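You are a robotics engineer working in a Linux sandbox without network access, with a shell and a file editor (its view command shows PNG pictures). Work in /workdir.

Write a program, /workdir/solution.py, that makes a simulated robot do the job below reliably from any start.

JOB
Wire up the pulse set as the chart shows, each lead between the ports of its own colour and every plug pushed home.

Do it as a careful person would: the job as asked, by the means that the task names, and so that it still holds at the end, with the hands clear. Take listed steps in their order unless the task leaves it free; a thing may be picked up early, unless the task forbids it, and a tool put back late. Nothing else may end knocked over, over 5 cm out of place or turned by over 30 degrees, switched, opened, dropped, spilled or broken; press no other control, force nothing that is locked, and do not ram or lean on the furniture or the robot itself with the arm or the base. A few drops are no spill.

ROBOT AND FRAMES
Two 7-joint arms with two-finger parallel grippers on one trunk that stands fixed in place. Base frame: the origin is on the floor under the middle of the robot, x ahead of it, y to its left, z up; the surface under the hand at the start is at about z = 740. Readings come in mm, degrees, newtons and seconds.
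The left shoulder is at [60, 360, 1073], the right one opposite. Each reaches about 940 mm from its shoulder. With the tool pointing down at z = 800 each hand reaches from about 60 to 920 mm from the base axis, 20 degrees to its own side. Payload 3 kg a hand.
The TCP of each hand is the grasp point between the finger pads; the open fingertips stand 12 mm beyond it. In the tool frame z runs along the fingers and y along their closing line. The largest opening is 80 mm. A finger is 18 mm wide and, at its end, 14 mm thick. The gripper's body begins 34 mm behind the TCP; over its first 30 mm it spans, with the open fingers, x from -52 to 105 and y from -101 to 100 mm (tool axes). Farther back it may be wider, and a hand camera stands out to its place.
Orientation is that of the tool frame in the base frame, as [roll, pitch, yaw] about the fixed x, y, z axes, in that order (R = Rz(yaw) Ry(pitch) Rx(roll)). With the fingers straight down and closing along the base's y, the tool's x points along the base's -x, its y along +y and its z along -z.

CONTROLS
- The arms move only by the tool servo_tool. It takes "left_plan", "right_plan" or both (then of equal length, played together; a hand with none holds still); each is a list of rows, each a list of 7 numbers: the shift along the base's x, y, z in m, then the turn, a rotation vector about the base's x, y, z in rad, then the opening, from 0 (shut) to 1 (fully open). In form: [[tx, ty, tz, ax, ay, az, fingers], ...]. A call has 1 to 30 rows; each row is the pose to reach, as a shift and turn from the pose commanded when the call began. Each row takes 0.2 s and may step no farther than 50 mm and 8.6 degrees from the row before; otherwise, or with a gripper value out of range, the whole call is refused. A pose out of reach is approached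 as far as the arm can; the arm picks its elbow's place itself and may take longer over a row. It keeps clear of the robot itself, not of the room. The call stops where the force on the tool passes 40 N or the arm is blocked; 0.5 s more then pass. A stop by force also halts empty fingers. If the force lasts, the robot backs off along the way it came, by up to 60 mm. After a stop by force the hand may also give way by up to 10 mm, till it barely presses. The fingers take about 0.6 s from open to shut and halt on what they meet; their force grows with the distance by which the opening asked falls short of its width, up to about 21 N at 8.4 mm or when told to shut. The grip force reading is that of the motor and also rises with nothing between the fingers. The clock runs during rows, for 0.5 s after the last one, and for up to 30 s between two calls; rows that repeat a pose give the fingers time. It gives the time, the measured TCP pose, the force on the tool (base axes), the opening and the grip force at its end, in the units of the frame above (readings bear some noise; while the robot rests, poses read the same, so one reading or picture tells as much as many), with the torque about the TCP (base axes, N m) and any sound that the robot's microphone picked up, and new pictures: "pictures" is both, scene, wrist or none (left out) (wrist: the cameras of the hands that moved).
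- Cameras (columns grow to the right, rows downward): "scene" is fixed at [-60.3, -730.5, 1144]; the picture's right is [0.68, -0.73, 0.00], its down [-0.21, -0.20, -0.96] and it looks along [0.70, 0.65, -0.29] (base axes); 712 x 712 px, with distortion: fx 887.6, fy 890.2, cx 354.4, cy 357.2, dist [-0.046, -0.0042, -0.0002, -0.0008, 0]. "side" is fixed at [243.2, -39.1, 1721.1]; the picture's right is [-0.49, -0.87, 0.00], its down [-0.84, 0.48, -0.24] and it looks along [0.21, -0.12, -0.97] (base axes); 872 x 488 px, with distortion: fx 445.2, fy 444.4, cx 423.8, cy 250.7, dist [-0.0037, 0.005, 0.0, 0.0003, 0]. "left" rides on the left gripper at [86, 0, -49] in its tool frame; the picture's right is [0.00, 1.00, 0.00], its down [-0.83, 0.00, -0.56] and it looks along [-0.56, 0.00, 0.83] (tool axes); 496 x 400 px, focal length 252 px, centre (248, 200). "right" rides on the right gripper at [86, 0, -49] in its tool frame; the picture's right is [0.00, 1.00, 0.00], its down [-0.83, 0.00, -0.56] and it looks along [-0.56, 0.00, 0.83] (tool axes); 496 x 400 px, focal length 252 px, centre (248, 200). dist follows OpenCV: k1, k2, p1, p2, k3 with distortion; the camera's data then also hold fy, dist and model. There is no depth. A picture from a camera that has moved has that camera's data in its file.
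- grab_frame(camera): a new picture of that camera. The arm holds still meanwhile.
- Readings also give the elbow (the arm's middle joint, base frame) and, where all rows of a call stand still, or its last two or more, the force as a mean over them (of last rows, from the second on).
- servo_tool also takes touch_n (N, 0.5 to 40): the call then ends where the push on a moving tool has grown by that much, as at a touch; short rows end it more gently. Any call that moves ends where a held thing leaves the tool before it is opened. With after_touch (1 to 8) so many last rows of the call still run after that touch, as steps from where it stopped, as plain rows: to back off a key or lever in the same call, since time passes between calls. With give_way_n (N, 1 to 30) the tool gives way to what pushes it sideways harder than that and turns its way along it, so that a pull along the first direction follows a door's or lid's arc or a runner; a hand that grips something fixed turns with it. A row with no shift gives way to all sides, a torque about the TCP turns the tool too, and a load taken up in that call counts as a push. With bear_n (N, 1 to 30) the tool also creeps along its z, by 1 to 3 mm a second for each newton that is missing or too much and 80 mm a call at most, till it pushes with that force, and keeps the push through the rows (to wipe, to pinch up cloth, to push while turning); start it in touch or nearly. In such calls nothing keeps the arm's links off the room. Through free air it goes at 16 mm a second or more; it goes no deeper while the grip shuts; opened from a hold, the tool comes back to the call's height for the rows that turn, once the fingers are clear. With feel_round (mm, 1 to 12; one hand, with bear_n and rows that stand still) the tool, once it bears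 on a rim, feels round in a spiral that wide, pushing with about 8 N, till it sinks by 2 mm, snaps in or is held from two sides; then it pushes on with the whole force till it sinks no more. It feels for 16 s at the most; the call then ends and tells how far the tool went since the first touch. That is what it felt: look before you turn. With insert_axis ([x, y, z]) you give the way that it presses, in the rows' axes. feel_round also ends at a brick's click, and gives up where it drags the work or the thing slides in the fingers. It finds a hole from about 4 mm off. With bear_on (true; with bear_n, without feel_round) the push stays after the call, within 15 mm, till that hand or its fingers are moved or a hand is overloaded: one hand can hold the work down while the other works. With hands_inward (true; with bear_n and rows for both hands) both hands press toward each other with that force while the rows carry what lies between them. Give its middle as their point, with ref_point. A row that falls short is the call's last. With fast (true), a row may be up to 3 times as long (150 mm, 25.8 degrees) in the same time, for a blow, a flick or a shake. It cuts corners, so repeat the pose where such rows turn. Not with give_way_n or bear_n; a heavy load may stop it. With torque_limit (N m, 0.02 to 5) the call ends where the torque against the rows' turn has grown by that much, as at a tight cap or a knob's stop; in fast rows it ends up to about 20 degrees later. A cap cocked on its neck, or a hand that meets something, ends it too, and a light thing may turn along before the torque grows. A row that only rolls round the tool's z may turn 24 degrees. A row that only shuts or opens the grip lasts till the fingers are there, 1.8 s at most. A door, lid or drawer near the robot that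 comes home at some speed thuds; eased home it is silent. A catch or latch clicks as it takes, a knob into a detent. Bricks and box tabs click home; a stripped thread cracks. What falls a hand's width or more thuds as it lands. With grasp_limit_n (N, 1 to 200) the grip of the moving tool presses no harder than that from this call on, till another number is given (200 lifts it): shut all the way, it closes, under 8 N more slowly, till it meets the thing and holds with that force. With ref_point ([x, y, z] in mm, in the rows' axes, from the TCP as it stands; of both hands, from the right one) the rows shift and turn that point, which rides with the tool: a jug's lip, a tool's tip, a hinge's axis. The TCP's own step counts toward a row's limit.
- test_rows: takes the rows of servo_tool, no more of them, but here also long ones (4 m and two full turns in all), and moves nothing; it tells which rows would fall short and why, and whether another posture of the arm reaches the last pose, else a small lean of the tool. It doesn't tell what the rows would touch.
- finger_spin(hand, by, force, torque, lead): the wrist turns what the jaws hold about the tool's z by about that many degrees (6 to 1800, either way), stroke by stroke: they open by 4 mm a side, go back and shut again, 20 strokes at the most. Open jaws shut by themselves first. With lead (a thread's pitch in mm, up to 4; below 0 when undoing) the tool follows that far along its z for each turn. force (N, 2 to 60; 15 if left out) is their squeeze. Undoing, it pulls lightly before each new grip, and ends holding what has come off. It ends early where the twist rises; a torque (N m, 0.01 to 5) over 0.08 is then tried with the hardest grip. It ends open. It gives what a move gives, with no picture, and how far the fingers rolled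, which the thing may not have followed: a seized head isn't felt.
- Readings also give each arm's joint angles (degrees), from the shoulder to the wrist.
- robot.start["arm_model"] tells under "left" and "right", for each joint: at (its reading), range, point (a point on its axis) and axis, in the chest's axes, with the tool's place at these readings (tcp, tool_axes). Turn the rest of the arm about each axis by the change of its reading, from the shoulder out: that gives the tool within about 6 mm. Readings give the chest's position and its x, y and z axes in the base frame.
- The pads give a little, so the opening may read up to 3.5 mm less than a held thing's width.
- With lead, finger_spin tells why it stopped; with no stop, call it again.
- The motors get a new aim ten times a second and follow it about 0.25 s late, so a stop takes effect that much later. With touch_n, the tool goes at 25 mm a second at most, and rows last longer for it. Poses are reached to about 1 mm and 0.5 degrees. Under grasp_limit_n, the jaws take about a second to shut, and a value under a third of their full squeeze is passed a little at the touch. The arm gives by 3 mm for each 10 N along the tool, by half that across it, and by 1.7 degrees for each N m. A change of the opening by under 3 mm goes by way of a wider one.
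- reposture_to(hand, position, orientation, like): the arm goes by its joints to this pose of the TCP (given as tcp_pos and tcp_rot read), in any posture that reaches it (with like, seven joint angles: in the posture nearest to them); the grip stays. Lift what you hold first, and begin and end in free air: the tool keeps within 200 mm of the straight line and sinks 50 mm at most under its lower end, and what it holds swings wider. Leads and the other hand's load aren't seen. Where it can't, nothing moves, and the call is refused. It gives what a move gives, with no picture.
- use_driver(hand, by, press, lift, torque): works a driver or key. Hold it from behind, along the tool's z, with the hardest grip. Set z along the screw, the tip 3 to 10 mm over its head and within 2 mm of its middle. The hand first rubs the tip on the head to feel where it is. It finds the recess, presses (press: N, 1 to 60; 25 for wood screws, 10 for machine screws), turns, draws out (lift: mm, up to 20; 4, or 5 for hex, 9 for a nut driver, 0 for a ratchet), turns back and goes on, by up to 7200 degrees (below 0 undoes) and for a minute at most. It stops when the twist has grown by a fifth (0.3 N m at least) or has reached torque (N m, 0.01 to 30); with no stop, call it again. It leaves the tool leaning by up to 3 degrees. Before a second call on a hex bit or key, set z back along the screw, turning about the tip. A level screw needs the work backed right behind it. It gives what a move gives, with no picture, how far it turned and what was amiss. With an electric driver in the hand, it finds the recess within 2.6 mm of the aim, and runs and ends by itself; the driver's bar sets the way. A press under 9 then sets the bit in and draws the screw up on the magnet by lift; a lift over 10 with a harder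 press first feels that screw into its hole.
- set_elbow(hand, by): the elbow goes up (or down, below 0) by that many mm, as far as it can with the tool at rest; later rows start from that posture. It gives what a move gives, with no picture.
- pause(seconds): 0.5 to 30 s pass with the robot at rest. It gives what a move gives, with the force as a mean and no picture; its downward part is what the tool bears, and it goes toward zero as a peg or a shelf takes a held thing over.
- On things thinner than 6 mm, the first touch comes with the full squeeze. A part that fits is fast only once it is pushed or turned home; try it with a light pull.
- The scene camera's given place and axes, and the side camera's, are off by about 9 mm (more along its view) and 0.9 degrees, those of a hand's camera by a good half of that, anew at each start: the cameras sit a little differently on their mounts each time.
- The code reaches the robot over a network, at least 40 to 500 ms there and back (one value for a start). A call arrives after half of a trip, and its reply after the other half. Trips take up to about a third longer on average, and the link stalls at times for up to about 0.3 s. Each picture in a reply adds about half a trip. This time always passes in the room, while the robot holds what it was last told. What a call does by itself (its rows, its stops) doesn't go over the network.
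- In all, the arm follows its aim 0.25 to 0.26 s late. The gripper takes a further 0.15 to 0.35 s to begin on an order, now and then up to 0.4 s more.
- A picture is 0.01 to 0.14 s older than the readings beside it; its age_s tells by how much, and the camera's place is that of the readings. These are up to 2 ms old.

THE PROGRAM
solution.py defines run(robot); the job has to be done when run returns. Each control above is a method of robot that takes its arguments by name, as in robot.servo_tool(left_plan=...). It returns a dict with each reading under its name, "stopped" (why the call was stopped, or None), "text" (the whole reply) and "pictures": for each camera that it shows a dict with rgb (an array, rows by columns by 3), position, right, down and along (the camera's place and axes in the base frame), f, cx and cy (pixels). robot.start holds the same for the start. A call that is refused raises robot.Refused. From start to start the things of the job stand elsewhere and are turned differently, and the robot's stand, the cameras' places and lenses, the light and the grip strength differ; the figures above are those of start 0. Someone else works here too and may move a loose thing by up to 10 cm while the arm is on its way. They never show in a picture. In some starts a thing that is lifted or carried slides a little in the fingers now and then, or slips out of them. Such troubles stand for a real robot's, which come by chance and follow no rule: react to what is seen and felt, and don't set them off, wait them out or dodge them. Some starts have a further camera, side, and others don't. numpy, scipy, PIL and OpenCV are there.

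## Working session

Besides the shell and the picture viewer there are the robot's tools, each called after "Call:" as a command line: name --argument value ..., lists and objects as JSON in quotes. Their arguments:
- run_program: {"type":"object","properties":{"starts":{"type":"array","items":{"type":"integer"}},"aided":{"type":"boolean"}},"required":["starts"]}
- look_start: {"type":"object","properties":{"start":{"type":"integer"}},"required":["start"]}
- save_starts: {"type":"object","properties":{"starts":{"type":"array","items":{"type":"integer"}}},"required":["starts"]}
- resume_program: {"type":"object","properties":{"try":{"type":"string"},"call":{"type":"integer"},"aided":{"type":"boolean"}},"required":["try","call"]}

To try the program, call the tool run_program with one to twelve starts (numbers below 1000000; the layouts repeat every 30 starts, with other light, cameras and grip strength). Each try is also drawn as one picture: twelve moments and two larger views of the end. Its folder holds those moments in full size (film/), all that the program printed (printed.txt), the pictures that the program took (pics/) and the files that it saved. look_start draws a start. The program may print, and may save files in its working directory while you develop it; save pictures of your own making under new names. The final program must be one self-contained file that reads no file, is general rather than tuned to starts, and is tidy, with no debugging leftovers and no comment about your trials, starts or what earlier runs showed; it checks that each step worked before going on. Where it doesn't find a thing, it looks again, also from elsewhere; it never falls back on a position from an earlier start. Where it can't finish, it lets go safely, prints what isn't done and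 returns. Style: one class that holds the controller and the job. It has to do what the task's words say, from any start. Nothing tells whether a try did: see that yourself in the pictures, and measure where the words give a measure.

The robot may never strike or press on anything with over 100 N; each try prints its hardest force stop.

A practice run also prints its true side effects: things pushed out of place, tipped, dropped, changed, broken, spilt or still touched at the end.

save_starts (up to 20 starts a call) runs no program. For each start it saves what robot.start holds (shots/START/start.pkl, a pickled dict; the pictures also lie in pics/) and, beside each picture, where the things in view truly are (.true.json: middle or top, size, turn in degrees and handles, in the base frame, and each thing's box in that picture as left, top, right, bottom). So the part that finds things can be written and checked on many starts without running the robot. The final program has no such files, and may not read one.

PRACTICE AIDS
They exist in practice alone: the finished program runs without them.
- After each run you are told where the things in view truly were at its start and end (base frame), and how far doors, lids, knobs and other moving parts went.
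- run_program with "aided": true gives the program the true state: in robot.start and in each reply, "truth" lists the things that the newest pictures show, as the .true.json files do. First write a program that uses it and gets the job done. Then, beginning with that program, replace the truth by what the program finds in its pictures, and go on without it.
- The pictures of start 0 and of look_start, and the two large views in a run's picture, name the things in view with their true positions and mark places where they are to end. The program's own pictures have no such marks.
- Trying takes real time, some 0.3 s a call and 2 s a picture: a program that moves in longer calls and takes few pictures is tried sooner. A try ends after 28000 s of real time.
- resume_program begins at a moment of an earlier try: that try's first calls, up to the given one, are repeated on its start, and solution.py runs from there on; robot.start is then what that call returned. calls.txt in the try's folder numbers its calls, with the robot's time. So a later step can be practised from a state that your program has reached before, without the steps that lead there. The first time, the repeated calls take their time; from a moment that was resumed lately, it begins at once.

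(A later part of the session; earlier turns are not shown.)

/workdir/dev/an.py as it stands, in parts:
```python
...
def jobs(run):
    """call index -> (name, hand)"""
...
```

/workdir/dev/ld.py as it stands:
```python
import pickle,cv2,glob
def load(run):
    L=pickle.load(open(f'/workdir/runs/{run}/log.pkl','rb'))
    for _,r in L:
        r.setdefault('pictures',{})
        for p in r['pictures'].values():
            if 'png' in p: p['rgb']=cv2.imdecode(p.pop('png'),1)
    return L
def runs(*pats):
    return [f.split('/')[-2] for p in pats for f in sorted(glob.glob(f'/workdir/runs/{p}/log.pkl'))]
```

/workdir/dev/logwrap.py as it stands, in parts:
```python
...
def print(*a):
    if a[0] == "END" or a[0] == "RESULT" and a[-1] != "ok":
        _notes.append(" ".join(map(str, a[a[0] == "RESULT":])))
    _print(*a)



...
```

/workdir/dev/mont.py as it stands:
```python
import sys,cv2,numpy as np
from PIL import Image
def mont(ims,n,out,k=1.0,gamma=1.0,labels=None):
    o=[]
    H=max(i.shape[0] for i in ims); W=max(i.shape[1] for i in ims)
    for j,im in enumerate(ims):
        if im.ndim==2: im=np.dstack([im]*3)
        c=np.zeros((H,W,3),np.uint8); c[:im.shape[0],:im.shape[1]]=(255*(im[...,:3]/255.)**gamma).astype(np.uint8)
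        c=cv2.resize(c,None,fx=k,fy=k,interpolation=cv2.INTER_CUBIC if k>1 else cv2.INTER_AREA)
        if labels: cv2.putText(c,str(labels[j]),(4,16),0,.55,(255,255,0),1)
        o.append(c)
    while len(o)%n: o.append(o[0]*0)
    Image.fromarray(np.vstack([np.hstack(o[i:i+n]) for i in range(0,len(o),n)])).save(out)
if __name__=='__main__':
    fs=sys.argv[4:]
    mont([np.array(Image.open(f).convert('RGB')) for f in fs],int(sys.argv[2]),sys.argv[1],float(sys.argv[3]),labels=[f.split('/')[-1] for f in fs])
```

```bash
cd /workdir; sed -n 420,470p dev/b.py; cat dev/logwrap.py; cat dev/mk.sh; cat dev/summ.py; cat dev/an2.py; cat dev/an.py; cat dev/an4.py; ls runs | tail -30
```

```text
        """The plug and port to do next, searching again if none is known."""
        def choices():
            return [pair for pair in self.pairs() if self.setbacks[pair[1]] < 6]

        for hand in sorted(self.mount, key=lambda hand: hand != self.hand):
            if not any(self.knows(name[0]) for _, name in choices()):
                self.use(hand)
                self.search(COLOURS)
        return min(choices(), key=lambda pair: self.cost(pair) + 10 * (not self.knows(pair[1][0])), default=None)

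    def inspect(self):
        """Looks along the boxes; a port that shows empty no longer counts as seated."""
        places = sorted((port.pos for port in self.ports.values()), key=lambda pos: -pos[1] * HANDS[self.hand])
        for group in (places[:3], places[3:5], places[5:]):
            spot = np.mean(group, axis=0) - 70 * X
            self.use(self.hand_for(spot))
            self.look_over(spot)

    def wire_up(self):
        self.use("right")
        self.park()
        for hand, colours in (("right", ("orange", "green")), ("left", ("black", "blue"))):
            self.use(hand)
            self.calibrate()
            self.search(colours)
        while len(self.seated) < len(PORTS):
            pair = self.next_pair()
            if not pair:
                return
            self.connect(*pair)
            if len(self.seated) == len(PORTS):
                self.inspect()

    def run(self):
        try:
            self.wire_up()
        except (RuntimeError, self.robot.Refused) as trouble:
            print(f"Giving up: {trouble}")
            self.let_go()
        self.park()
        for colour, end in sorted(set(PORTS) - self.seated):
            print(f"Not done: the {colour} lead is not plugged in at its {end} end")
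        print("END", len(self.seated), sum(self.setbacks.values()))  #D


def run(robot):
    PulseSet(robot).run()


import pickle as _pickle
import traceback as _tb


class _Logged:
    def __init__(self, robot):
        self._r, self.start, self.Refused, self.log = robot, robot.start, robot.Refused, [("start", robot.start)]

    def __getattr__(self, name):
        def call(**kw):
            r = getattr(self._r, name)(**kw)
            tag = ">".join(f.name for f in _tb.extract_stack()[:-1] if f.name in vars(PulseSet))
            r["_kw"] = kw
            self.log.append((tag, r))
            for h in HANDS:
                if (h + "_plan" in kw or kw.get("hand") == h) and h + "_tcp_pos" in r:
                    opts = {k: v for k, v in kw.items() if not k.endswith("_plan") and v != "none"}
                    print("   #%d" % (len(self.log) - 1), ">".join(tag.split(">")[-3:]), r["time_s"], h[0], r[h + "_tcp_pos"], r[h + "_tcp_rot"], "F",
                          r.get(h + "_mean force", r[h + "_wrist_force"]), "o", r[h + "_opening"], opts or "")
            extra = [l[:200] for l in r["text"].split("\n") if not l.startswith(("time_s", "left_", "right_", "chest", "truth", "left joints", "right joints"))]
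            if extra:
                print("        !", extra)
            return r
        return call


_plain_run = run
_notes = []
_print = print
np.set_printoptions(suppress=True, legacy="1.25")


def print(*a):
    if a[0] == "END" or a[0] == "RESULT" and a[-1] != "ok":
        _notes.append(" ".join(map(str, a[a[0] == "RESULT":])))
    _print(*a)



def run(robot):
    logged = _Logged(robot)
    try:
        _plain_run(logged)
        if robot.start.get("truth"):
            logged.grab_frame(camera="scene")
    finally:
        for _, r in logged.log:
            for p in (r.get("pictures") or {}).values():
                if "rgb" in p:
                    p["png"] = cv2.imencode(".png", p.pop("rgb"))[1]
        _pickle.dump(logged.log, open("log.pkl", "wb"))
        print(" " * 3000 + "\n" + "; ".join(_notes)[-600:])
cd /workdir; cat dev/a.py dev/b.py dev/logwrap.py > solution.py; python3 -m py_compile solution.py
python3 dev/lint.py solution.py
from an import *
import pickle,collections
for run in runs(*sys.argv[1:]):
    L=pickle.load(open(f'/workdir/runs/{run}/log.pkl','rb')); first={};last={}; seat={}
    for tag,r in L:
        for t in r.get('truth') or []:
            first.setdefault(t['name'],t); last[t['name']]=t
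        for name in PORTS:
            P=true_port(last.values(),name)
            for p in true_plugs(r.get('truth'),name[0]):
                if P and np.linalg.norm(p.pos+15*heading(p.yaw)-P.pos)<8: seat[name]=(-((p.pos-P.pos)@heading(P.yaw))-15,p.tilt-90,wrap(p.yaw-P.yaw))
    S=np.array(list(seat.values())).reshape(-1,3)
    txt=open(f'/workdir/runs/{run}/printed.txt').read()
    mv=[(n.split()[0][:4],int(np.linalg.norm(np.array(last[n]['centre'])-first[n]['centre'])),int(last[n]['yaw']-first[n]['yaw'])) for n in [*BOX.values(),'pulse controller'] if n in first]
    grip=max(r.get(h+'_gripper_force',0) for _,r in L for h in HANDS)
    print(run,len(S),'short<=%.1f tilt %d..%d yaw<=%d'%(S[:,0].max(),S[:,1].min(),S[:,1].max(),abs(S[:,2]).max()) if len(S) else '','moved',[m for m in mv if m[1]>5 or abs(m[2])>3],'grip %d'%grip,'loads',' '.join(re.findall(r'PUSH (\S+) .*SNAP',txt)))
from an import *
run=sys.argv[1]; L=load(run); M=mounts(run); a,b=int(sys.argv[2]),int(sys.argv[3]); ims=[];lab=[]
for k in range(a,min(b+1,len(L))):
    tag,r=L[k]
    for h in HANDS:
        if h in r['pictures']:
            print(k,tag.split('>')[-3],[(c[:3],*p.pos.round().astype(int).tolist(),int(p.yaw))+((p.tilt,) if p.tilt!=90 else ()) for c in (sys.argv[4].split(',') if len(sys.argv)>4 else COLOURS) for p in true_plugs(r.get('truth'),c)])
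            ims.append(draw(make_view(r,h,M[h]))[:330]); lab.append('%d %s'%(k,tag.split('>')[-3]))
mont(ims,4 if len(ims)>6 else 3,'m.png',.8 if len(ims)>6 else 1,1,lab)
import sys,re
exec(open('/workdir/dev/a.py').read())
from ld import *
from mont import mont
np.set_printoptions(suppress=True,linewidth=200,legacy='1.25')
BOX={'black':'battery pack','blue':'blue palm pad','orange':'orange palm pad','green':'tone speaker'}
def mounts(run):
    M={h:np.zeros(6) for h in HANDS}
    for l in open(f'/workdir/runs/{run}/printed.txt'):
        m=re.match(r'MOUNT (\w+) \[(.*?)\]',l)
        if m: M[m[1]]=np.array(m[2].split(),float)
    return M
def true_plugs(truth,colour):
    return [SimpleNamespace(colour=colour,pos=np.array(t["centre"])-heading(t["yaw"]+90)*(PIN[colour]/2-6),yaw=wrap(t["yaw"]+90),rot=turn(t['yaw']+90),tilt=t['tilt'],raw=t) for t in truth or [] if t['name']==colour+' plug']
def true_port(truth,name):
    n='pulse controller' if name[1]=='controller' else BOX[name[0]]
    for t in truth or []:
        if t['name']==n:
            yaw=t['yaw']+90; f=np.array(t['centre'])-heading(yaw)*t['size'][1]/2
            if name[1]=='controller': f+=heading(yaw+90)*(69-46*COLOURS.index(name[0]))
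            return SimpleNamespace(pos=at_height(f,PORT_Z),yaw=wrap(yaw))
def draw(v,plugs=(),k=1):
    im=cv2.resize((255*np.clip(v.rgb/200,0,1)**.6).astype(np.uint8),None,fx=k,fy=k,interpolation=cv2.INTER_CUBIC)
    for p in plugs:
        for q in project(v,outline(v,p)[0]): cv2.circle(im,tuple(int(x) for x in np.round((q+.5)*k-.5)),1,(255,0,0),-1)
    return im
def crop(v,pos,plugs=(),k=3,s=45):
    c=np.round(project(v,pos)).astype(int); im=np.pad(draw(v,plugs,k),((s*k,s*k),(s*k,s*k),(0,0)))
    c=np.clip(c,0,[495,399])
    return im[c[1]*k:(c[1]+2*s)*k,c[0]*k:(c[0]+2*s)*k].copy()
def jobs(run):
    """call index -> (name, hand)"""
    out={};cur=None
    for l in open(f'/workdir/runs/{run}/printed.txt'):
        m=re.match(r"CONNECT \('(\w+)', '(\w+)'\) (\w+)",l)
        if m: cur=((m[1],m[2]),m[3])
        m=re.match(r'\s+#(\d+)',l)
        if m: out[int(m[1])]=cur
    return out
from an import *
import pickle
for run in runs(*sys.argv[2:]):
    L=pickle.load(open(f'/workdir/runs/{run}/log.pkl','rb')); J=jobs(run); rows=[]
    for k,(tag,r) in enumerate(L):
        if 'push_home' in tag or tag.endswith('plug_in>move'):
            name,h=J[k]; yaw=r[h+'_tcp_rot'][2]+180
            if 'push_home' in tag and 'bear_n' not in r['_kw']: p0=np.array(r[h+'_tcp_pos']); y0=yaw; rows=[]
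            F=np.array(r.get(h+'_mean force',r[h+'_wrist_force']))@turn(yaw)
            rows.append('  %d %s d %s F %s M %s rot %s'%(k,r['_kw'].get('bear_n'),((r[h+'_tcp_pos']-p0)@turn(y0)).round(1),F.round(1),(np.array(r[h+'_moment'])@turn(yaw)).round(2),r[h+'_tcp_rot'][1:]))
            if tag.endswith('plug_in>move') and len(rows)>=int(sys.argv[1]): print(run,name,h); print('\n'.join(rows))
017_start0
017_start7
018_start0
019_start0
020_start0
021_start0
022_start1
022_start2
022_start3
022_start4
022_start5
022_start6
023_start10
023_start11
023_start12
023_start13
023_start14
023_start4
023_start8
023_start9
024_start13
024_start4
025_start10
025_start11
025_start12
025_start14
025_start15
025_start16
025_start8
025_start9
```

```bash
cd /workdir/dev; cat > an5.py <<'E'
from an import *
import pickle
# when did boxes move
for run in runs(*sys.argv[1:]):
    L=pickle.load(open(f'/workdir/runs/{run}/log.pkl','rb')); J=jobs(run); last={}; lk={}
    print(run)
    for k,(tag,r) in enumerate(L):
        for t in r.get('truth') or []:
            n=t['name']
            if 'plug' in n or 'lead' in n or 'centre' not in t: continue
            if n in last:
                d=np.array(t['centre'])-last[n]['centre']; dy=t['yaw']-last[n]['yaw']
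                if np.linalg.norm(d)>3 or abs(dy)>2: print('  ',lk[n],k,J.get(lk[n]),tag.split('>')[-3:],n,d.round(),round(dy,1))
            last[n]=t; lk[n]=k
E
OMP_NUM_THREADS=1 python3 an5.py '025_start*' '024_*'; python3 summ.py '025*'
```

```text
025_start10
   169 170 (('green', 'controller'), 'right') ['connect', 'plug_in', 'move'] pulse controller [-6. -2.  0.] -4.0
025_start11
025_start12
   67 68 (('green', 'controller'), 'right') ['connect', 'plug_in', 'move'] pulse controller [-4. -1.  0.] -3.0
   93 94 (('green', 'box'), 'right') ['connect', 'plug_in', 'move'] tone speaker [-3.  0.  0.] 3.0
025_start14
   93 94 (('green', 'box'), 'right') ['connect', 'plug_in', 'move'] tone speaker [-4.  0.  0.] 1.0
025_start15
025_start16
025_start8
   223 225 (('blue', 'controller'), 'right') ['look_over', 'look', 'move'] pulse controller [  8. -17.   0.] 14.0
025_start9
024_start13
024_start4
   167 168 (('green', 'controller'), 'right') ['connect', 'plug_in', 'move'] pulse controller [-3. -1.  0.] -2.0
   243 244 (('blue', 'controller'), 'right') ['plug_in', 'push_home', 'move'] pulse controller [4. 0. 0.] 0.0
   244 245 (('blue', 'controller'), 'right') ['connect', 'plug_in', 'move'] pulse controller [-5. -1.  0.] 2.0
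025_start10 8 short<=1.8 tilt 0..1 yaw<=1 moved [] grip 28 loads 8.5 6.0 7.5 8.5 7.5 11.5 8.5 8.5
025_start11 8 short<=0.6 tilt 0..1 yaw<=1 moved [] grip 44 loads 6.0 8.5 8.5 7.5 8.5 7.5 6.0 7.5
025_start12 8 short<=1.8 tilt 0..1 yaw<=1 moved [] grip 44 loads 6.0 10.5 9.5 7.5 7.5 6.0 7.5 7.5
025_start14 8 short<=2.2 tilt 0..1 yaw<=1 moved [] grip 23 loads 6.0 8.5 8.5 7.5 6.0 8.5 7.5 7.5
025_start15 8 short<=0.8 tilt 0..0 yaw<=0 moved [] grip 42 loads 6.0 7.5 8.5 8.5 8.5 8.5 8.5 6.0
025_start16 8 short<=1.0 tilt 0..1 yaw<=1 moved [] grip 43 loads 6.0 8.5 8.5 7.5 6.0 7.5 7.5 8.5
025_start8 8 short<=1.4 tilt 0..2 yaw<=1 moved [('puls', 17, 13)] grip 22 loads 6.0 6.0 8.5 8.5 8.5 7.5 7.5 8.5
025_start9 8 short<=1.7 tilt 0..1 yaw<=1 moved [] grip 27 loads 6.0 8.5 7.5 8.5 8.5 7.5 6.0 8.5
```

```bash
cd /workdir/dev; grep -n -A40 '#212 ' ../runs/025_start8/printed.txt | cut -c1-220; OMP_NUM_THREADS=1 python3 an2.py 025_start8 205 228
```

```text
345:   #212 plug_in>line_up>move 498.2 r [580.6, 10.1, 777.4] [-180.0, 3.0, -179.2] F [-0.8, 0.7, 0.6] o 12.4 
346-GAP [-10.86   0.04  -0.11]
347-   #213 plug_in>line_up>move 499.4 r [584.4, 10.2, 778.6] [-180.0, 3.0, -179.2] F [0.5, 0.5, -0.1] o 12.4 
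348-GAP [-7.06  0.09  1.09]
349-   #214 plug_in>line_up>move 500.5 r [586.9, 10.2, 776.7] [-180.0, 3.0, -179.2] F [-1.1, 0.4, -0.2] o 12.4 
350-GAP [-4.56  0.05 -0.81]
351-   #215 plug_in>line_up>move 501.5 r [588.5, 10.2, 777.9] [-180.0, 3.0, -179.2] F [0.0, 0.6, -0.5] o 12.4 
352-GAP [-2.96  0.03  0.39]
353-   #216 plug_in>push_home>move 504.1 r [595.1, 10.0, 777.0] [-179.9, 3.1, -179.3] F [-2.57, -2.63, 1.9] o 12.4 
354-ENTER [ 3.66 -0.32 -0.47]
355-   #217 plug_in>push_home>move 506.8 r [598.7, 10.1, 778.2] [-179.9, 0.7, -179.4] F [-2.54, -1.72, 4.07] o 12.4 {'bear_n': 4.0}
356-PUSH 4.0 [ 6.76 -0.3  -0.29] sunk -0.9 
357-   #218 plug_in>push_home>move 509.6 r [600.3, 10.3, 778.1] [179.9, 0.4, -179.5] F [-7.59, -1.48, 5.93] o 12.4 {'bear_n': 6.0}
358-PUSH 6.0 [ 8.29 -0.12 -0.51] sunk -0.8 
359-   #219 plug_in>push_home>move 512.4 r [603.0, 10.4, 778.4] [-180.0, -0.5, -179.3] F [-11.0, -2.53, 6.94] o 12.4 {'bear_n': 7.5}
360-PUSH 7.5 [10.79  0.01 -0.59] sunk -1.2 
361-   #220 plug_in>push_home>move 515.1 r [605.4, 10.5, 778.2] [179.9, -0.3, -179.5] F [-14.22, -2.75, 8.81] o 12.4 {'bear_n': 8.5}
362-        ! ['heard: snap']
363-PUSH 8.5 [13.24  0.01 -0.71] sunk -1.0 SNAP
364-   #221 connect>plug_in>move 516.9 r [604.9, 10.2, 777.3] [180.0, 2.7, -178.7] F [-1.8, 1.1, 0.1] o 12.4 
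365-   #222 plug_in>let_go>move 518.5 r [605.3, 9.7, 777.2] [-179.9, 2.7, -179.3] F [-2.18, 1.41, 0.17] o 24.3 
366-   #223 let_go>rise>move 519.9 r [605.1, 9.0, 819.6] [179.9, 2.6, -179.4] F [-1.4, -0.4, -1.3] o 24.3 
367-RESULT ('blue', 'controller') ok
368-   #224 look_over>look>move 522.2 r [550.3, -179.7, 891.5] [-179.9, -7.9, -179.6] F [-0.17, -0.58, 0.55] o 80.1 {'pictures': 'wrist'}
369-STOCK {} 8
370-   #225 look_over>look>move 526.2 r [557.6, -14.0, 890.9] [179.9, -7.7, 179.8] F [0.19, 0.66, -0.27] o 80.1 {'pictures': 'wrist'}
371-STOCK {} 8
372-   #226 use>park>move 531.9 r [418.6, -480.7, 958.7] [-180.0, -0.3, 180.0] F [-0.5, 0.5, 0.4] o 80.1 
373-   #227 look_over>look>move 535.5 l [549.5, 151.7, 888.1] [180.0, -8.2, -179.9] F [0.14, -0.2, -0.11] o 79.7 {'pictures': 'wrist'}
374-STOCK {} 8
375-   #228 run>park>move 540.6 l [420.3, 480.6, 959.6] [180.0, 0.1, 179.9] F [-0.2, -0.3, -0.6] o 79.7 
376-END 8 0
377-        ! ['taken']
378-                                                                                                                                                                                                                        
379-END 8 0
206 sight_port [('bla', 600, 54, 766, 2, 91), ('bla', 600, 140, 766, 3), ('blu', 580, -33, 809, 3, 87), ('blu', 588, 260, 766, 5), ('ora', 603, -38, 766, 2, 89), ('ora', 580, -281, 766, -6), ('gre', 605, -84, 766, 2, 91), ('gre', 599, -172, 766, -7, 91)]
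207 sight_port [('bla', 601, 56, 766, 1, 91), ('bla', 600, 140, 766, 3), ('blu', 574, 47, 808, 4, 87), ('blu', 588, 260, 766, 5), ('ora', 602, -34, 767, -4, 87), ('ora', 580, -281, 766, -6), ('gre', 604, -82, 766, 1, 91), ('gre', 599, -172, 766, -7, 91)]
208 sight_port [('bla', 601, 56, 766, 1, 91), ('bla', 600, 140, 766, 3), ('blu', 547, -49, 865, 3, 87), ('blu', 588, 260, 766, 5), ('ora', 602, -36, 767, 1, 89), ('ora', 580, -281, 766, -6), ('gre', 604, -82, 766, 1, 91), ('gre', 599, -172, 766, -7, 91)]
210 line_up [('bla', 601, 56, 766, 1, 91), ('bla', 600, 140, 766, 3), ('blu', 560, 11, 767, 1), ('blu', 588, 260, 766, 5), ('ora', 602, -36, 766, 1), ('ora', 580, -281, 766, -6), ('gre', 604, -82, 766, 1, 91), ('gre', 599, -172, 766, -7, 91)]
211 line_up [('bla', 601, 56, 766, 1, 91), ('bla', 600, 140, 766, 3), ('blu', 572, 9, 766, 1), ('blu', 588, 260, 766, 5), ('ora', 602, -36, 766, 1), ('ora', 580, -281, 766, -6), ('gre', 604, -82, 766, 1, 91), ('gre', 599, -172, 766, -7, 91)]
224 look_over [('bla', 595, 20, 765, 15, 92), ('bla', 600, 140, 766, 3), ('blu', 607, -24, 766, 15, 91), ('blu', 588, 260, 766, 5), ('ora', 619, -69, 766, 16, 91), ('ora', 580, -281, 766, -6), ('gre', 632, -113, 766, 15, 91), ('gre', 599, -172, 766, -7, 91)]
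225 look_over [('bla', 595, 20, 765, 15, 92), ('bla', 600, 140, 766, 3), ('blu', 607, -24, 766, 15, 91), ('blu', 588, 260, 766, 5), ('ora', 619, -69, 766, 16, 91), ('ora', 580, -281, 766, -6), ('gre', 632, -113, 766, 15, 91), ('gre', 599, -172, 766, -7, 91)]
227 look_over [('bla', 595, 20, 765, 15, 92), ('bla', 600, 140, 766, 3), ('blu', 607, -24, 766, 15, 91), ('blu', 588, 260, 766, 5), ('ora', 619, -69, 766, 16, 91), ('ora', 580, -281, 766, -6), ('gre', 632, -113, 766, 15, 91), ('gre', 599, -172, 766, -7, 91)]
```

View /workdir/dev/m.png

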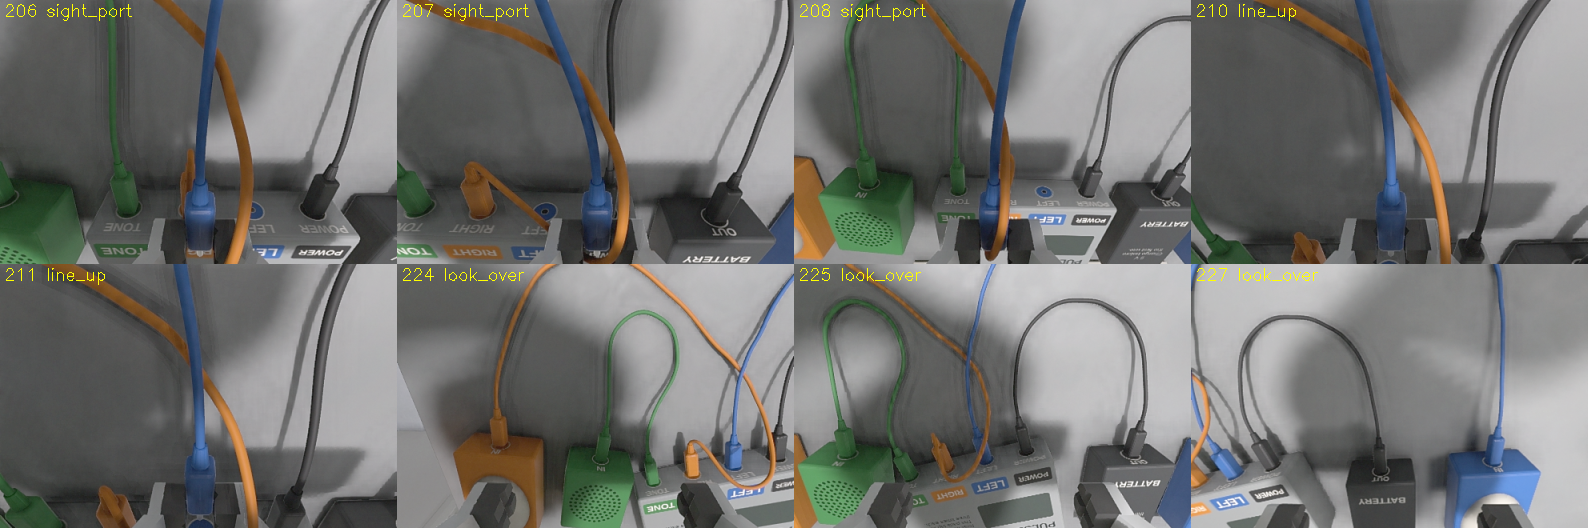

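```bash
cd /workdir/dev; grep -n -B32 '#207 ' ../runs/025_start8/printed.txt | cut -c1-200;  grep CONNECT ../runs/025_start8/printed.txt; OMP_NUM_THREADS=1 python3 an2.py 025_start8 172 206 blue,orange
```

```text
306-   #187 plug_in>line_up>move 445.2 r [590.1, -38.8, 776.7] [-179.8, 3.1, -177.8] F [-0.1, 0.9, 0.5] o 12.3 
307-GAP [-2.34 -0.15  0.56]
308-   #188 plug_in>line_up>move 446.1 r [590.0, -37.9, 775.6] [179.8, 3.1, -177.4] F [0.5, 0.5, -0.2] o 12.3 
309-GAP [-2.41  1.01 -0.54]
310-   #189 plug_in>line_up>move 447.1 r [589.4, -38.8, 776.5] [179.8, 3.0, -177.4] F [0.1, -0.4, 0.4] o 12.3 
311-GAP [-3.06  0.13  0.31]
312-   #190 plug_in>push_home>move 449.7 r [595.4, -38.7, 776.0] [180.0, 2.8, -177.8] F [-2.09, -0.77, 0.51] o 12.3 
313-ENTER [ 2.9  -0.23 -0.27]
314-   #191 plug_in>push_home>move 452.4 r [599.3, -38.3, 776.7] [-179.7, 1.0, -178.0] F [-3.3, -0.85, 4.42] o 12.3 {'bear_n': 4.0}
315-PUSH 4.0 [ 6.48 -0.14 -0.36] sunk -0.7 
316-   #192 plug_in>push_home>move 455.2 r [601.8, -38.3, 776.9] [-179.9, 0.4, -177.9] F [-7.76, -1.32, 6.57] o 12.3 {'bear_n': 6.0}
317-PUSH 6.0 [ 8.86 -0.16 -0.41] sunk -0.9 
318-   #193 plug_in>push_home>move 458.0 r [605.7, -38.1, 776.9] [-179.9, -0.1, -177.9] F [-8.73, -2.21, 7.49] o 12.3 {'bear_n': 7.5}
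319-        ! ['heard: snap']
320-PUSH 7.5 [12.67 -0.12 -0.63] sunk -0.9 SNAP
321-   #194 connect>plug_in>move 459.4 r [605.2, -38.4, 775.9] [-179.9, 2.6, -177.3] F [2.1, 2.4, -0.1] o 12.3 
322-   #195 plug_in>let_go>move 460.7 r [604.2, -39.4, 774.8] [-179.9, 2.6, -177.4] F [0.54, 0.74, 0.54] o 24.1 
323-   #196 let_go>rise>move 462.3 r [603.6, -39.7, 820.7] [-179.9, 2.6, -177.3] F [0.8, -0.5, -0.1] o 24.1 
324-RESULT ('orange', 'controller') ok
325-CONNECT ('blue', 'controller') right [463.  -6. 746.] 3 [616.   9. 766.] 3
326-   #197 sight_plug>look>move 464.5 r [456.0, 40.7, 818.6] [179.8, 0.2, -177.1] F [-0.05, 0.34, 0.16] o 24.1 {'pictures': 'wrist'}
327-   #198 sight_plug>look>move 466.6 r [460.8, -53.6, 821.0] [-179.8, -0.2, -176.3] F [0.16, -0.15, 0.25] o 24.1 {'pictures': 'wrist'}
328-   #199 connect>pick>move 468.0 r [472.4, -15.0, 819.9] [179.9, 2.9, -178.2] F [0.2, -0.5, -0.1] o 24.1 
329-   #200 pick>look>move 470.4 r [476.3, -12.7, 788.5] [179.8, 2.9, -178.2] F [-0.17, -0.07, -0.15] o 24.1 {'pictures': 'wrist', 'touch_n': 4}
330-PLUG [471.9 -14.  746.5] 2.1 0.69 0.69 0.66 dz 0.2 pitch -1.3
331-   #201 pick>pinch>move 473.3 r [475.9, -13.2, 763.3] [-179.8, 3.3, -178.2] F [0.1, 0.3, -0.2] o 24.1 {'touch_n': 4}
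332-   #202 pick>pinch>move 475.1 r [476.5, -13.8, 757.6] [179.9, 2.9, -177.7] F [0.1, 0.1, -1.2] o 24.1 {'touch_n': 4}
333-   #203 pick>pinch>move 476.4 r [476.4, -13.8, 758.0] [179.9, 2.8, -177.7] F [-0.37, -0.04, 0.81] o 12.5 
334-   #204 pick>look>move 477.6 r [476.5, -13.8, 758.0] [179.9, 2.9, -177.7] F [0.03, -0.21, 1.58] o 12.5 {'pictures': 'wrist'}
335-HELD [ 5.21 -0.   11.25] [ 4.98  0.08 11.26] 0.62
336-   #205 pick>rise>move 479.4 r [476.3, -14.4, 818.7] [179.9, 2.8, -177.8] F [0.5, 0.2, -0.7] o 12.5 
337-   #206 sight_port>look>move 481.6 r [583.1, -33.4, 819.9] [-179.9, 0.3, -177.1] F [-0.27, 0.22, -0.33] o 12.5 {'pictures': 'wrist'}
338:   #207 sight_port>look>move 484.8 r [578.0, 46.8, 819.6] [-179.9, 0.0, -176.7] F [-1.22, -2.53, -1.91] o 12.5 {'pictures': 'wrist'}
CONNECT ('black', 'controller') left [520.  96. 746.] -7 [614.  55. 766.] 2
CONNECT ('black', 'box') left [536. 186. 746.] 22 [615. 142. 766.] 3
CONNECT ('blue', 'box') left [478. 245. 746.] -4 [602. 260. 766.] 5
CONNECT ('green', 'box') right [ 541. -183.  746.] 14 [ 615. -172.  766.] -9
CONNECT ('green', 'controller') right [519. -91. 746.] 7 [620. -84. 766.] 2
CONNECT ('orange', 'box') right [ 443. -254.  746.] -28 [ 595. -282.  766.] -6
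CONNECT ('orange', 'controller') right [559. -33. 746.] -27 [618. -38. 766.] 2
CONNECT ('blue', 'controller') right [463.  -6. 746.] 3 [616.   9. 766.] 3
172 sight_plug [('blu', 464, -6, 747, 3), ('blu', 588, 260, 766, 5), ('ora', 559, -34, 746, -28), ('ora', 580, -281, 766, -6)]
174 pick [('blu', 464, -6, 747, 3), ('blu', 588, 260, 766, 5), ('ora', 559, -34, 746, -28), ('ora', 580, -281, 766, -6)]
178 pick [('blu', 464, -6, 747, 3), ('blu', 588, 260, 766, 5), ('ora', 559, -33, 747, -27), ('ora', 580, -281, 766, -6)]
180 sight_port [('blu', 464, -6, 747, 3, 89), ('blu', 588, 260, 766, 5), ('ora', 579, 1, 809, 2, 87), ('ora', 580, -281, 766, -6)]
182 line_up [('blu', 464, -6, 747, 3), ('blu', 588, 260, 766, 5), ('ora', 563, -41, 767, 2), ('ora', 580, -281, 766, -6)]
183 line_up [('blu', 464, -6, 746, 3), ('blu', 588, 260, 766, 5), ('ora', 573, -40, 766, 2), ('ora', 580, -281, 766, -6)]
197 sight_plug [('blu', 473, -14, 747, 2, 89), ('blu', 588, 260, 766, 5), ('ora', 603, -39, 766, 3), ('ora', 580, -281, 766, -6)]
198 sight_plug [('blu', 473, -14, 747, 2, 89), ('blu', 588, 260, 766, 5), ('ora', 603, -39, 766, 3), ('ora', 580, -281, 766, -6)]
200 pick [('blu', 473, -14, 747, 2, 89), ('blu', 588, 260, 766, 5), ('ora', 603, -39, 766, 3), ('ora', 580, -281, 766, -6)]
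204 pick [('blu', 473, -14, 747, 3), ('blu', 588, 260, 766, 5), ('ora', 603, -38, 766, 3), ('ora', 580, -281, 766, -6)]
206 sight_port [('blu', 580, -33, 809, 3, 87), ('blu', 588, 260, 766, 5), ('ora', 603, -38, 766, 2, 89), ('ora', 580, -281, 766, -6)]
```

View /workdir/dev/m.png

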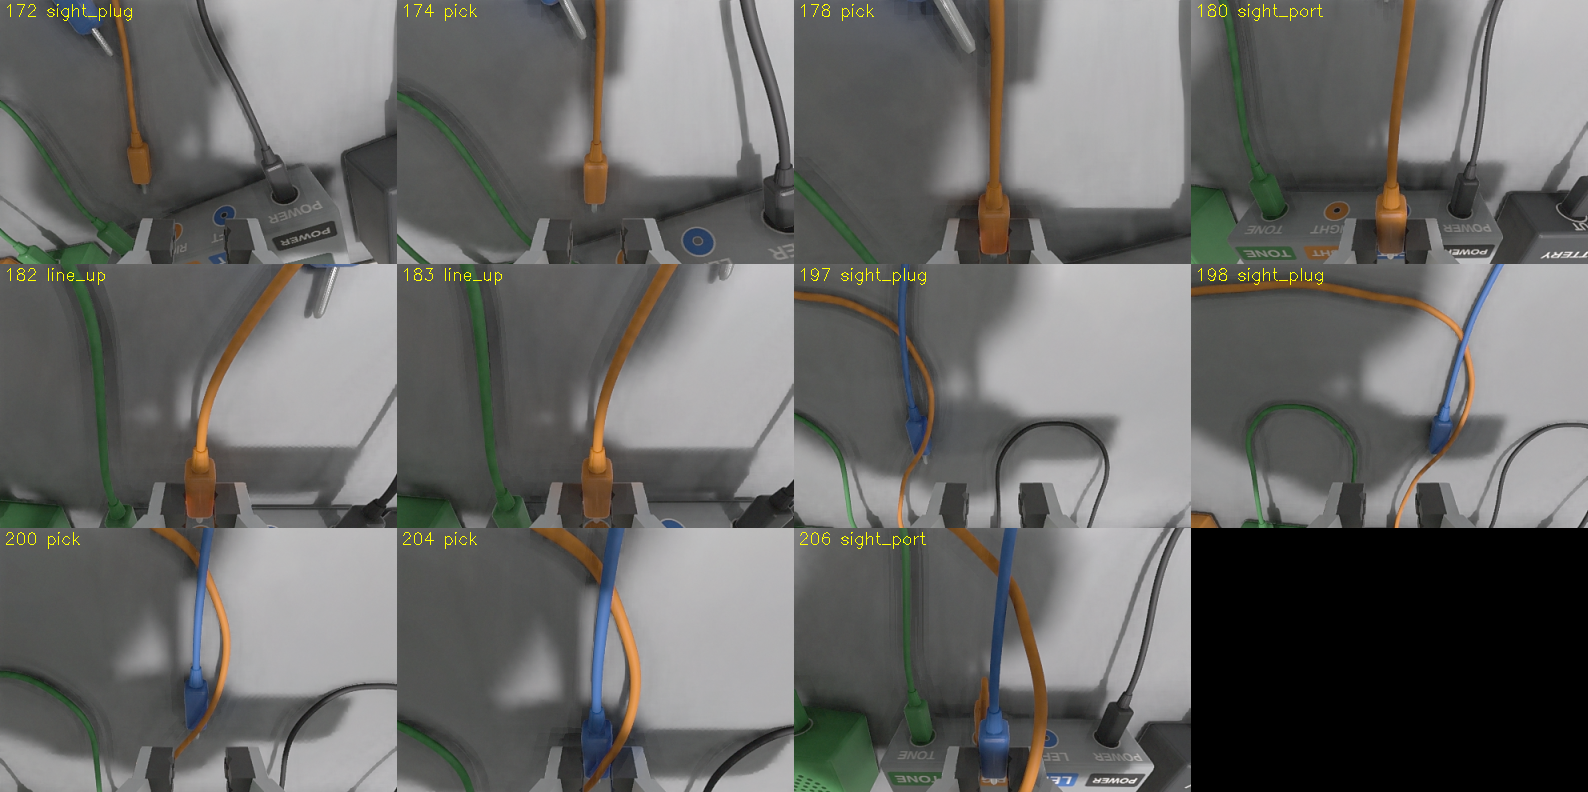

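```bash
cd /workdir/dev; grep -n -E 'CONNECT|RESULT|TOW|STOCK' ../runs/024_start4/printed.txt | cut -c1-260; grep -n -B8 -A8 'TOW' ../runs/024_start4/printed.txt | cut -c1-200 | head -80
```

```text
10:STOCK {'blu': [(494, 56, 11, 0.77)], 'ora': [(472, 4, -4, 0.74), (445, -240, -6, 0.65)]} 6
12:STOCK {'bla': [(447, -244, -7, 0.33), (628, -378, -30, 0.31)], 'blu': [(494, 56, 11, 0.77)], 'ora': [(446, -242, -8, 0.77), (472, 4, -4, 0.74)]} 6
14:STOCK {'bla': [(454, 100, -2, 0.86), (394, -25, 0, 0.43), (328, 12, -180, 0.41), (408, 19, 1, 0.38), (628, -378, -30, 0.31)], 'blu': [(494, 56, 11, 0.72)], 'ora': [(472, 4, -3, 0.72), (444, -240, -7, 0.67)], 'gre': [(391, 70, -3, 0.74), (395, -23, 0, 0.69)]
23:STOCK {'bla': [(457, 194, -3, 0.57), (454, 101, -2, 0.47), (394, -25, 0, 0.43), (328, 12, -180, 0.41), (408, 19, 1, 0.38), (628, -378, -30, 0.31)], 'blu': [(494, 56, 12, 0.67)], 'ora': [(471, 4, -2, 0.68), (444, -240, -7, 0.67)], 'gre': [(391, 70, -3, 0.74)
25:STOCK {'bla': [(457, 194, -3, 0.81), (454, 101, -2, 0.47), (394, -25, 0, 0.43), (328, 12, -180, 0.41), (408, 19, 1, 0.38), (628, -378, -30, 0.31)], 'blu': [(494, 56, 12, 0.67), (420, 291, 17, 0.6), (628, 345, -165, 0.35)], 'ora': [(471, 4, -2, 0.68), (444, 
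26:CONNECT ('black', 'box') left [457. 194. 746.] -3 [530. 186. 766.] 10
65:RESULT ('black', 'box') ok
67:STOCK {'bla': [(455, 99, -1, 0.57), (394, -25, 0, 0.43), (328, 12, -180, 0.41), (408, 19, 1, 0.38), (628, -378, -30, 0.31)], 'blu': [(420, 292, 18, 0.76), (493, 56, 12, 0.71), (628, 345, -165, 0.35)], 'ora': [(471, 4, -4, 0.73), (444, -240, -7, 0.67)], 'gre
68:CONNECT ('blue', 'box') left [420. 292. 746.] 18 [550. 302. 766.] 0
109:RESULT ('blue', 'box') ok
111:STOCK {'bla': [(455, 100, 0, 0.69), (394, -25, 0, 0.43), (328, 12, -180, 0.41), (408, 19, 1, 0.38), (541, 304, 6, 0.33), (628, -378, -30, 0.31)], 'blu': [(493, 56, 13, 0.75), (628, 345, -165, 0.35)], 'ora': [(472, 4, -4, 0.74), (444, -240, -7, 0.67)], 'gre
113:CONNECT ('green', 'box') right [395. -23. 746.] 0 [ 573. -132.  766.] -4
152:RESULT ('green', 'box') ok
154:STOCK {'bla': [(455, 99, -3, 0.67), (507, 180, -13, 0.43), (541, 304, 6, 0.33), (350, 154, -121, 0.32), (628, -378, -30, 0.31)], 'blu': [(493, 56, 14, 0.77), (628, 345, -165, 0.35)], 'ora': [(444, -240, -7, 0.67), (471, 4, -5, 0.62)], 'gre': [(409, 62, 73,
155:CONNECT ('orange', 'box') right [ 444. -240.  746.] -7 [ 590. -249.  766.] -6
196:RESULT ('orange', 'box') ok
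198:STOCK {'bla': [(455, 99, -3, 0.67), (507, 180, -13, 0.43), (541, 304, 6, 0.33), (350, 154, -121, 0.32), (628, -378, -30, 0.31), (412, 13, 161, 0.3)], 'blu': [(494, 55, 14, 0.75), (628, 345, -165, 0.35)], 'ora': [(473, 4, -5, 0.72), (560, -253, -1, 0.35)], 
199:CONNECT ('orange', 'controller') right [473.   4. 746.] -5 [546.   2. 766.] -1
236:RESULT ('orange', 'controller') ok
237:CONNECT ('green', 'controller') right [409.  60. 746.] 75 [544. -44. 766.] -4
280:RESULT ('green', 'controller') ok
281:CONNECT ('blue', 'controller') right [494.  55. 746.] 14 [549.  48. 766.] -1
291:TOW [517.  59. 746.] 36 8.0 True 12.1
296:RESULT ('blue', 'controller') the plug was hemmed in
299:STOCK {'bla': [(455, 99, -3, 0.67), (350, 154, -121, 0.32), (628, -378, -30, 0.31), (412, 13, 161, 0.3)], 'blu': [(478, 68, 42, 0.55), (608, 360, -165, 0.36), (628, 345, -165, 0.35)]} 8
300:CONNECT ('black', 'controller') right [455.  99. 746.] -3 [551.  94. 766.] -3
309:TOW [452. 182. 746.] -2 11.9 True 2.6
315:RESULT ('black', 'controller') the plug was hemmed in
318:STOCK {'bla': [(454, 98, -5, 0.46), (506, 183, -1, 0.42), (628, -378, -30, 0.31), (451, 192, 166, 0.3)], 'blu': [(477, 67, 41, 0.73), (439, 23, 17, 0.4), (608, 360, -165, 0.36), (628, 345, -165, 0.35)]} 8
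319:CONNECT ('blue', 'controller') right [477.  67. 746.] 41 [549.  48. 766.] -1
334:TOW [468.  60. 746.] 43 21.2 True 12.2
339:RESULT ('blue', 'controller') something lay on the plug or beside it
342:STOCK {'bla': [(456, 100, -2, 0.82), (518, 185, 16, 0.46), (541, 228, -114, 0.33), (628, -378, -30, 0.31)], 'blu': [(429, 68, 54, 0.81), (608, 360, -165, 0.36), (628, 345, -165, 0.35)]} 8
343:CONNECT ('black', 'controller') right [456. 100. 746.] -2 [550.  93. 766.] -3
348:RESULT ('black', 'controller') the plug is not where it was seen
351:STOCK {'bla': [(540, 303, 9, 0.44), (535, -46, -11, 0.39), (427, 94, -21, 0.38), (510, 183, 0, 0.36), (628, -378, -30, 0.31)], 'blu': [(429, 68, 53, 0.68), (608, 360, -165, 0.36), (628, 345, -165, 0.35)]} 8
352:CONNECT ('blue', 'controller') right [429.  68. 746.] 53 [549.  48. 766.] -2
401:RESULT ('blue', 'controller') ok
403:STOCK {'bla': [(541, -3, 8, 0.5), (540, 303, 9, 0.44), (427, 94, -21, 0.38), (510, 183, 0, 0.36), (541, 43, 11, 0.35), (628, -378, -30, 0.31)]} 8
404:CONNECT ('black', 'controller') right [541.  -3. 746.] 8 [554.  90. 766.] -2
442:RESULT ('black', 'controller') ok
444:STOCK {} 8
446:STOCK {} 8
449:STOCK {} 8
283-   #172 sight_plug>look>move 494.3 r [549.3, 27.4, 819.8] [179.9, -0.1, -143.3] F [-0.06, -0.19, -0.1] o 24.0 {'pictures': 'wrist'}
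284-   #173 tow>look>move 496.9 r [502.6, 47.7, 839.8] [-179.9, 3.3, -143.8] F [-0.48, 0.38, 0.67] o 24.0 {'pictures': 'wrist'}
285-   #174 pick>tow>move 498.9 r [516.3, 57.7, 819.8] [179.8, 2.8, -143.3] F [0.4, -0.2, -0.1] o 20.1 
286-   #175 tow>pinch>move 504.1 r [514.7, 59.2, 760.8] [-179.7, 2.9, -143.7] F [0.2, -0.6, -0.4] o 20.1 {'touch_n': 4}
287-   #176 tow>pinch>move 506.1 r [515.9, 59.1, 756.2] [-179.6, 3.4, -143.8] F [-0.3, 0.6, 1.1] o 20.1 {'touch_n': 4}
288-        ! ["stopped in row 6 (right hand): the force on the tool changed by as much as was asked; the commanded pose now lies on the row's line, as far along as the tool got"]
289-   #177 tow>pinch>move 507.9 r [515.9, 59.2, 756.2] [-179.7, 3.4, -143.8] F [0.16, 0.04, -0.15] o 12.1 
290-   #178 pick>tow>move 509.6 r [515.9, 59.2, 756.2] [-179.7, 3.4, -143.8] F [0.15, 0.11, 0.09] o 12.1 
291:TOW [517.  59. 746.] 36 8.0 True 12.1
292-   #179 pick>tow>move 513.4 r [465.2, 61.1, 759.1] [-179.7, 3.4, -143.8] F [0.6, 0.4, 0.1] o 12.1 {'touch_n': 3}
293-   #180 tow>let_go>move 514.9 r [465.3, 61.1, 759.0] [-179.7, 3.4, -143.8] F [0.08, -0.06, -0.08] o 24.1 
294-   #181 let_go>rise>move 517.0 r [466.2, 60.2, 819.6] [-179.7, 3.4, -143.8] F [0.5, -0.4, -0.4] o 24.1 
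295-blue lead, controller end: the plug was hemmed in
296-RESULT ('blue', 'controller') the plug was hemmed in
297-   #182 back_out>let_go>move 518.4 r [466.2, 60.3, 819.6] [-179.7, 3.4, -143.8] F [0.03, 0.2, 0.21] o 24.1 
298-   #183 look_over>look>move 521.2 r [570.0, 200.2, 888.9] [-179.9, -8.2, 179.9] F [-0.06, -0.17, 0.35] o 79.8 {'pictures': 'wrist'}
299-STOCK {'bla': [(455, 99, -3, 0.67), (350, 154, -121, 0.32), (628, -378, -30, 0.31), (412, 13, 161, 0.3)], 'blu': [(478, 68, 42, 0.55), (608, 360, -165, 0.36), (628, 345, -165, 0.35)]} 8
--
301-   #184 sight_plug>look>move 529.2 r [452.0, 142.0, 821.6] [179.7, 0.3, 177.2] F [-0.32, -0.31, -0.68] o 23.7 {'pictures': 'wrist'}
302-   #185 sight_plug>look>move 534.5 r [519.1, 147.9, 817.8] [-179.8, -0.3, -158.8] F [0.19, 0.35, -0.4] o 23.7 {'pictures': 'wrist'}
303-   #186 tow>look>move 540.3 r [474.9, 183.9, 842.4] [179.9, 3.1, 172.9] F [-0.02, 0.12, 0.4] o 23.7 {'pictures': 'wrist'}
304-   #187 pick>tow>move 542.3 r [451.2, 182.9, 820.1] [179.8, 3.0, 177.9] F [0.6, -0.1, 0.2] o 19.8 
305-   #188 tow>pinch>move 547.5 r [454.1, 181.6, 759.8] [-179.7, 3.1, 178.3] F [0.8, -0.5, -0.7] o 19.8 {'touch_n': 4}
306-   #189 tow>pinch>move 549.7 r [452.4, 182.6, 754.0] [-179.7, 3.1, 178.3] F [-0.2, -0.4, 0.3] o 19.8 {'touch_n': 4}
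307-   #190 tow>pinch>move 551.3 r [452.2, 182.7, 754.1] [179.9, 3.0, 177.9] F [-0.1, -0.27, 0.1] o 2.6 
308-   #191 pick>tow>move 553.0 r [452.2, 182.7, 754.1] [179.9, 3.0, 177.9] F [0.42, -0.09, 0.22] o 2.6 
309:TOW [452. 182. 746.] -2 11.9 True 2.6
310-   #192 pick>tow>move 554.6 r [450.6, 182.5, 755.6] [179.9, 3.0, 177.9] F [-1.3, 0.0, 0.4] o 2.7 {'touch_n': 3}
311-        ! ["stopped in row 3 (right hand): the force on the tool changed by as much as was asked; the commanded pose now lies on the row's line, as far along as the tool got"]
312-   #193 tow>let_go>move 556.4 r [450.4, 182.4, 755.4] [179.9, 3.0, 177.9] F [-0.33, -0.23, 0.3] o 23.5 
313-   #194 let_go>rise>move 558.5 r [449.8, 182.1, 819.1] [179.9, 3.0, 177.9] F [0.4, -0.3, 0.3] o 23.5 
314-black lead, controller end: the plug was hemmed in
315-RESULT ('black', 'controller') the plug was hemmed in
316-   #195 back_out>let_go>move 559.8 r [449.8, 182.2, 818.9] [179.9, 3.0, 177.9] F [0.02, -0.18, -0.05] o 23.5 
317-   #196 look_over>look>move 562.0 r [413.0, 125.9, 890.7] [180.0, -8.1, -179.9] F [-0.31, -0.71, 0.34] o 80.1 {'pictures': 'wrist'}
--
326-   #201 pick>let_go>move 579.9 r [479.2, 71.2, 764.9] [-180.0, 2.9, -137.0] F [-0.53, -0.24, 0.37] o 23.6 
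327-   #202 let_go>rise>move 581.9 r [479.3, 71.4, 820.5] [-179.9, 3.0, -137.0] F [0.3, 0.1, -1.2] o 23.6 
328-   #203 tow>look>move 583.7 r [454.8, 47.1, 839.5] [-179.9, 3.0, -137.0] F [-0.1, -0.38, 0.16] o 23.6 {'pictures': 'wrist'}
329-   #204 pick>tow>move 585.9 r [467.4, 59.1, 820.3] [-179.9, 2.9, -137.6] F [-0.2, -0.2, -0.4] o 19.9 
330-   #205 tow>pinch>move 591.2 r [467.8, 61.0, 759.4] [-179.9, 2.9, -137.1] F [-0.9, 0.8, 0.2] o 19.9 {'touch_n': 4}
331-   #206 tow>pinch>move 593.2 r [468.7, 60.5, 754.3] [179.6, 3.2, -137.1] F [-1.0, -0.1, -0.7] o 19.9 {'touch_n': 4}
332-   #207 tow>pinch>move 594.9 r [468.7, 60.6, 754.3] [179.6, 3.2, -137.1] F [0.08, 0.22, -0.1] o 12.2 
333-   #208 pick>tow>move 596.8 r [468.7, 60.6, 754.4] [179.6, 3.2, -137.1] F [-0.19, 0.11, 0.11] o 12.2 
334:TOW [468.  60. 746.] 43 21.2 True 12.2
335-   #209 pick>tow>move 600.5 r [418.0, 61.4, 756.7] [179.7, 3.2, -137.1] F [0.3, 0.5, 0.7] o 12.2 {'touch_n': 3}
336-   #210 tow>let_go>move 602.2 r [418.0, 61.4, 756.6] [179.6, 3.2, -137.1] F [0.08, 0.43, 0.08] o 24.3 
337-   #211 let_go>rise>move 604.3 r [418.1, 62.0, 819.8] [179.6, 3.2, -137.1] F [-0.7, 1.2, -0.7] o 24.3 
338-blue lead, controller end: something lay on the plug or beside it
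339-RESULT ('blue', 'controller') something lay on the plug or beside it
340-   #212 back_out>let_go>move 605.7 r [418.1, 62.0, 819.7] [179.6, 3.2, -137.1] F [-0.36, -0.33, 0.26] o 24.3 
341-   #213 look_over>look>move 608.5 r [468.9, 44.1, 890.0] [180.0, -8.0, 179.9] F [0.08, -0.18, 0.13] o 79.8 {'pictures': 'wrist'}
342-STOCK {'bla': [(456, 100, -2, 0.82), (518, 185, 16, 0.46), (541, 228, -114, 0.33), (628, -378, -30, 0.31)], 'blu': [(429, 68, 54, 0.81), (608, 360, -165, 0.36), (628, 345, -165, 0.35)]} 8
```

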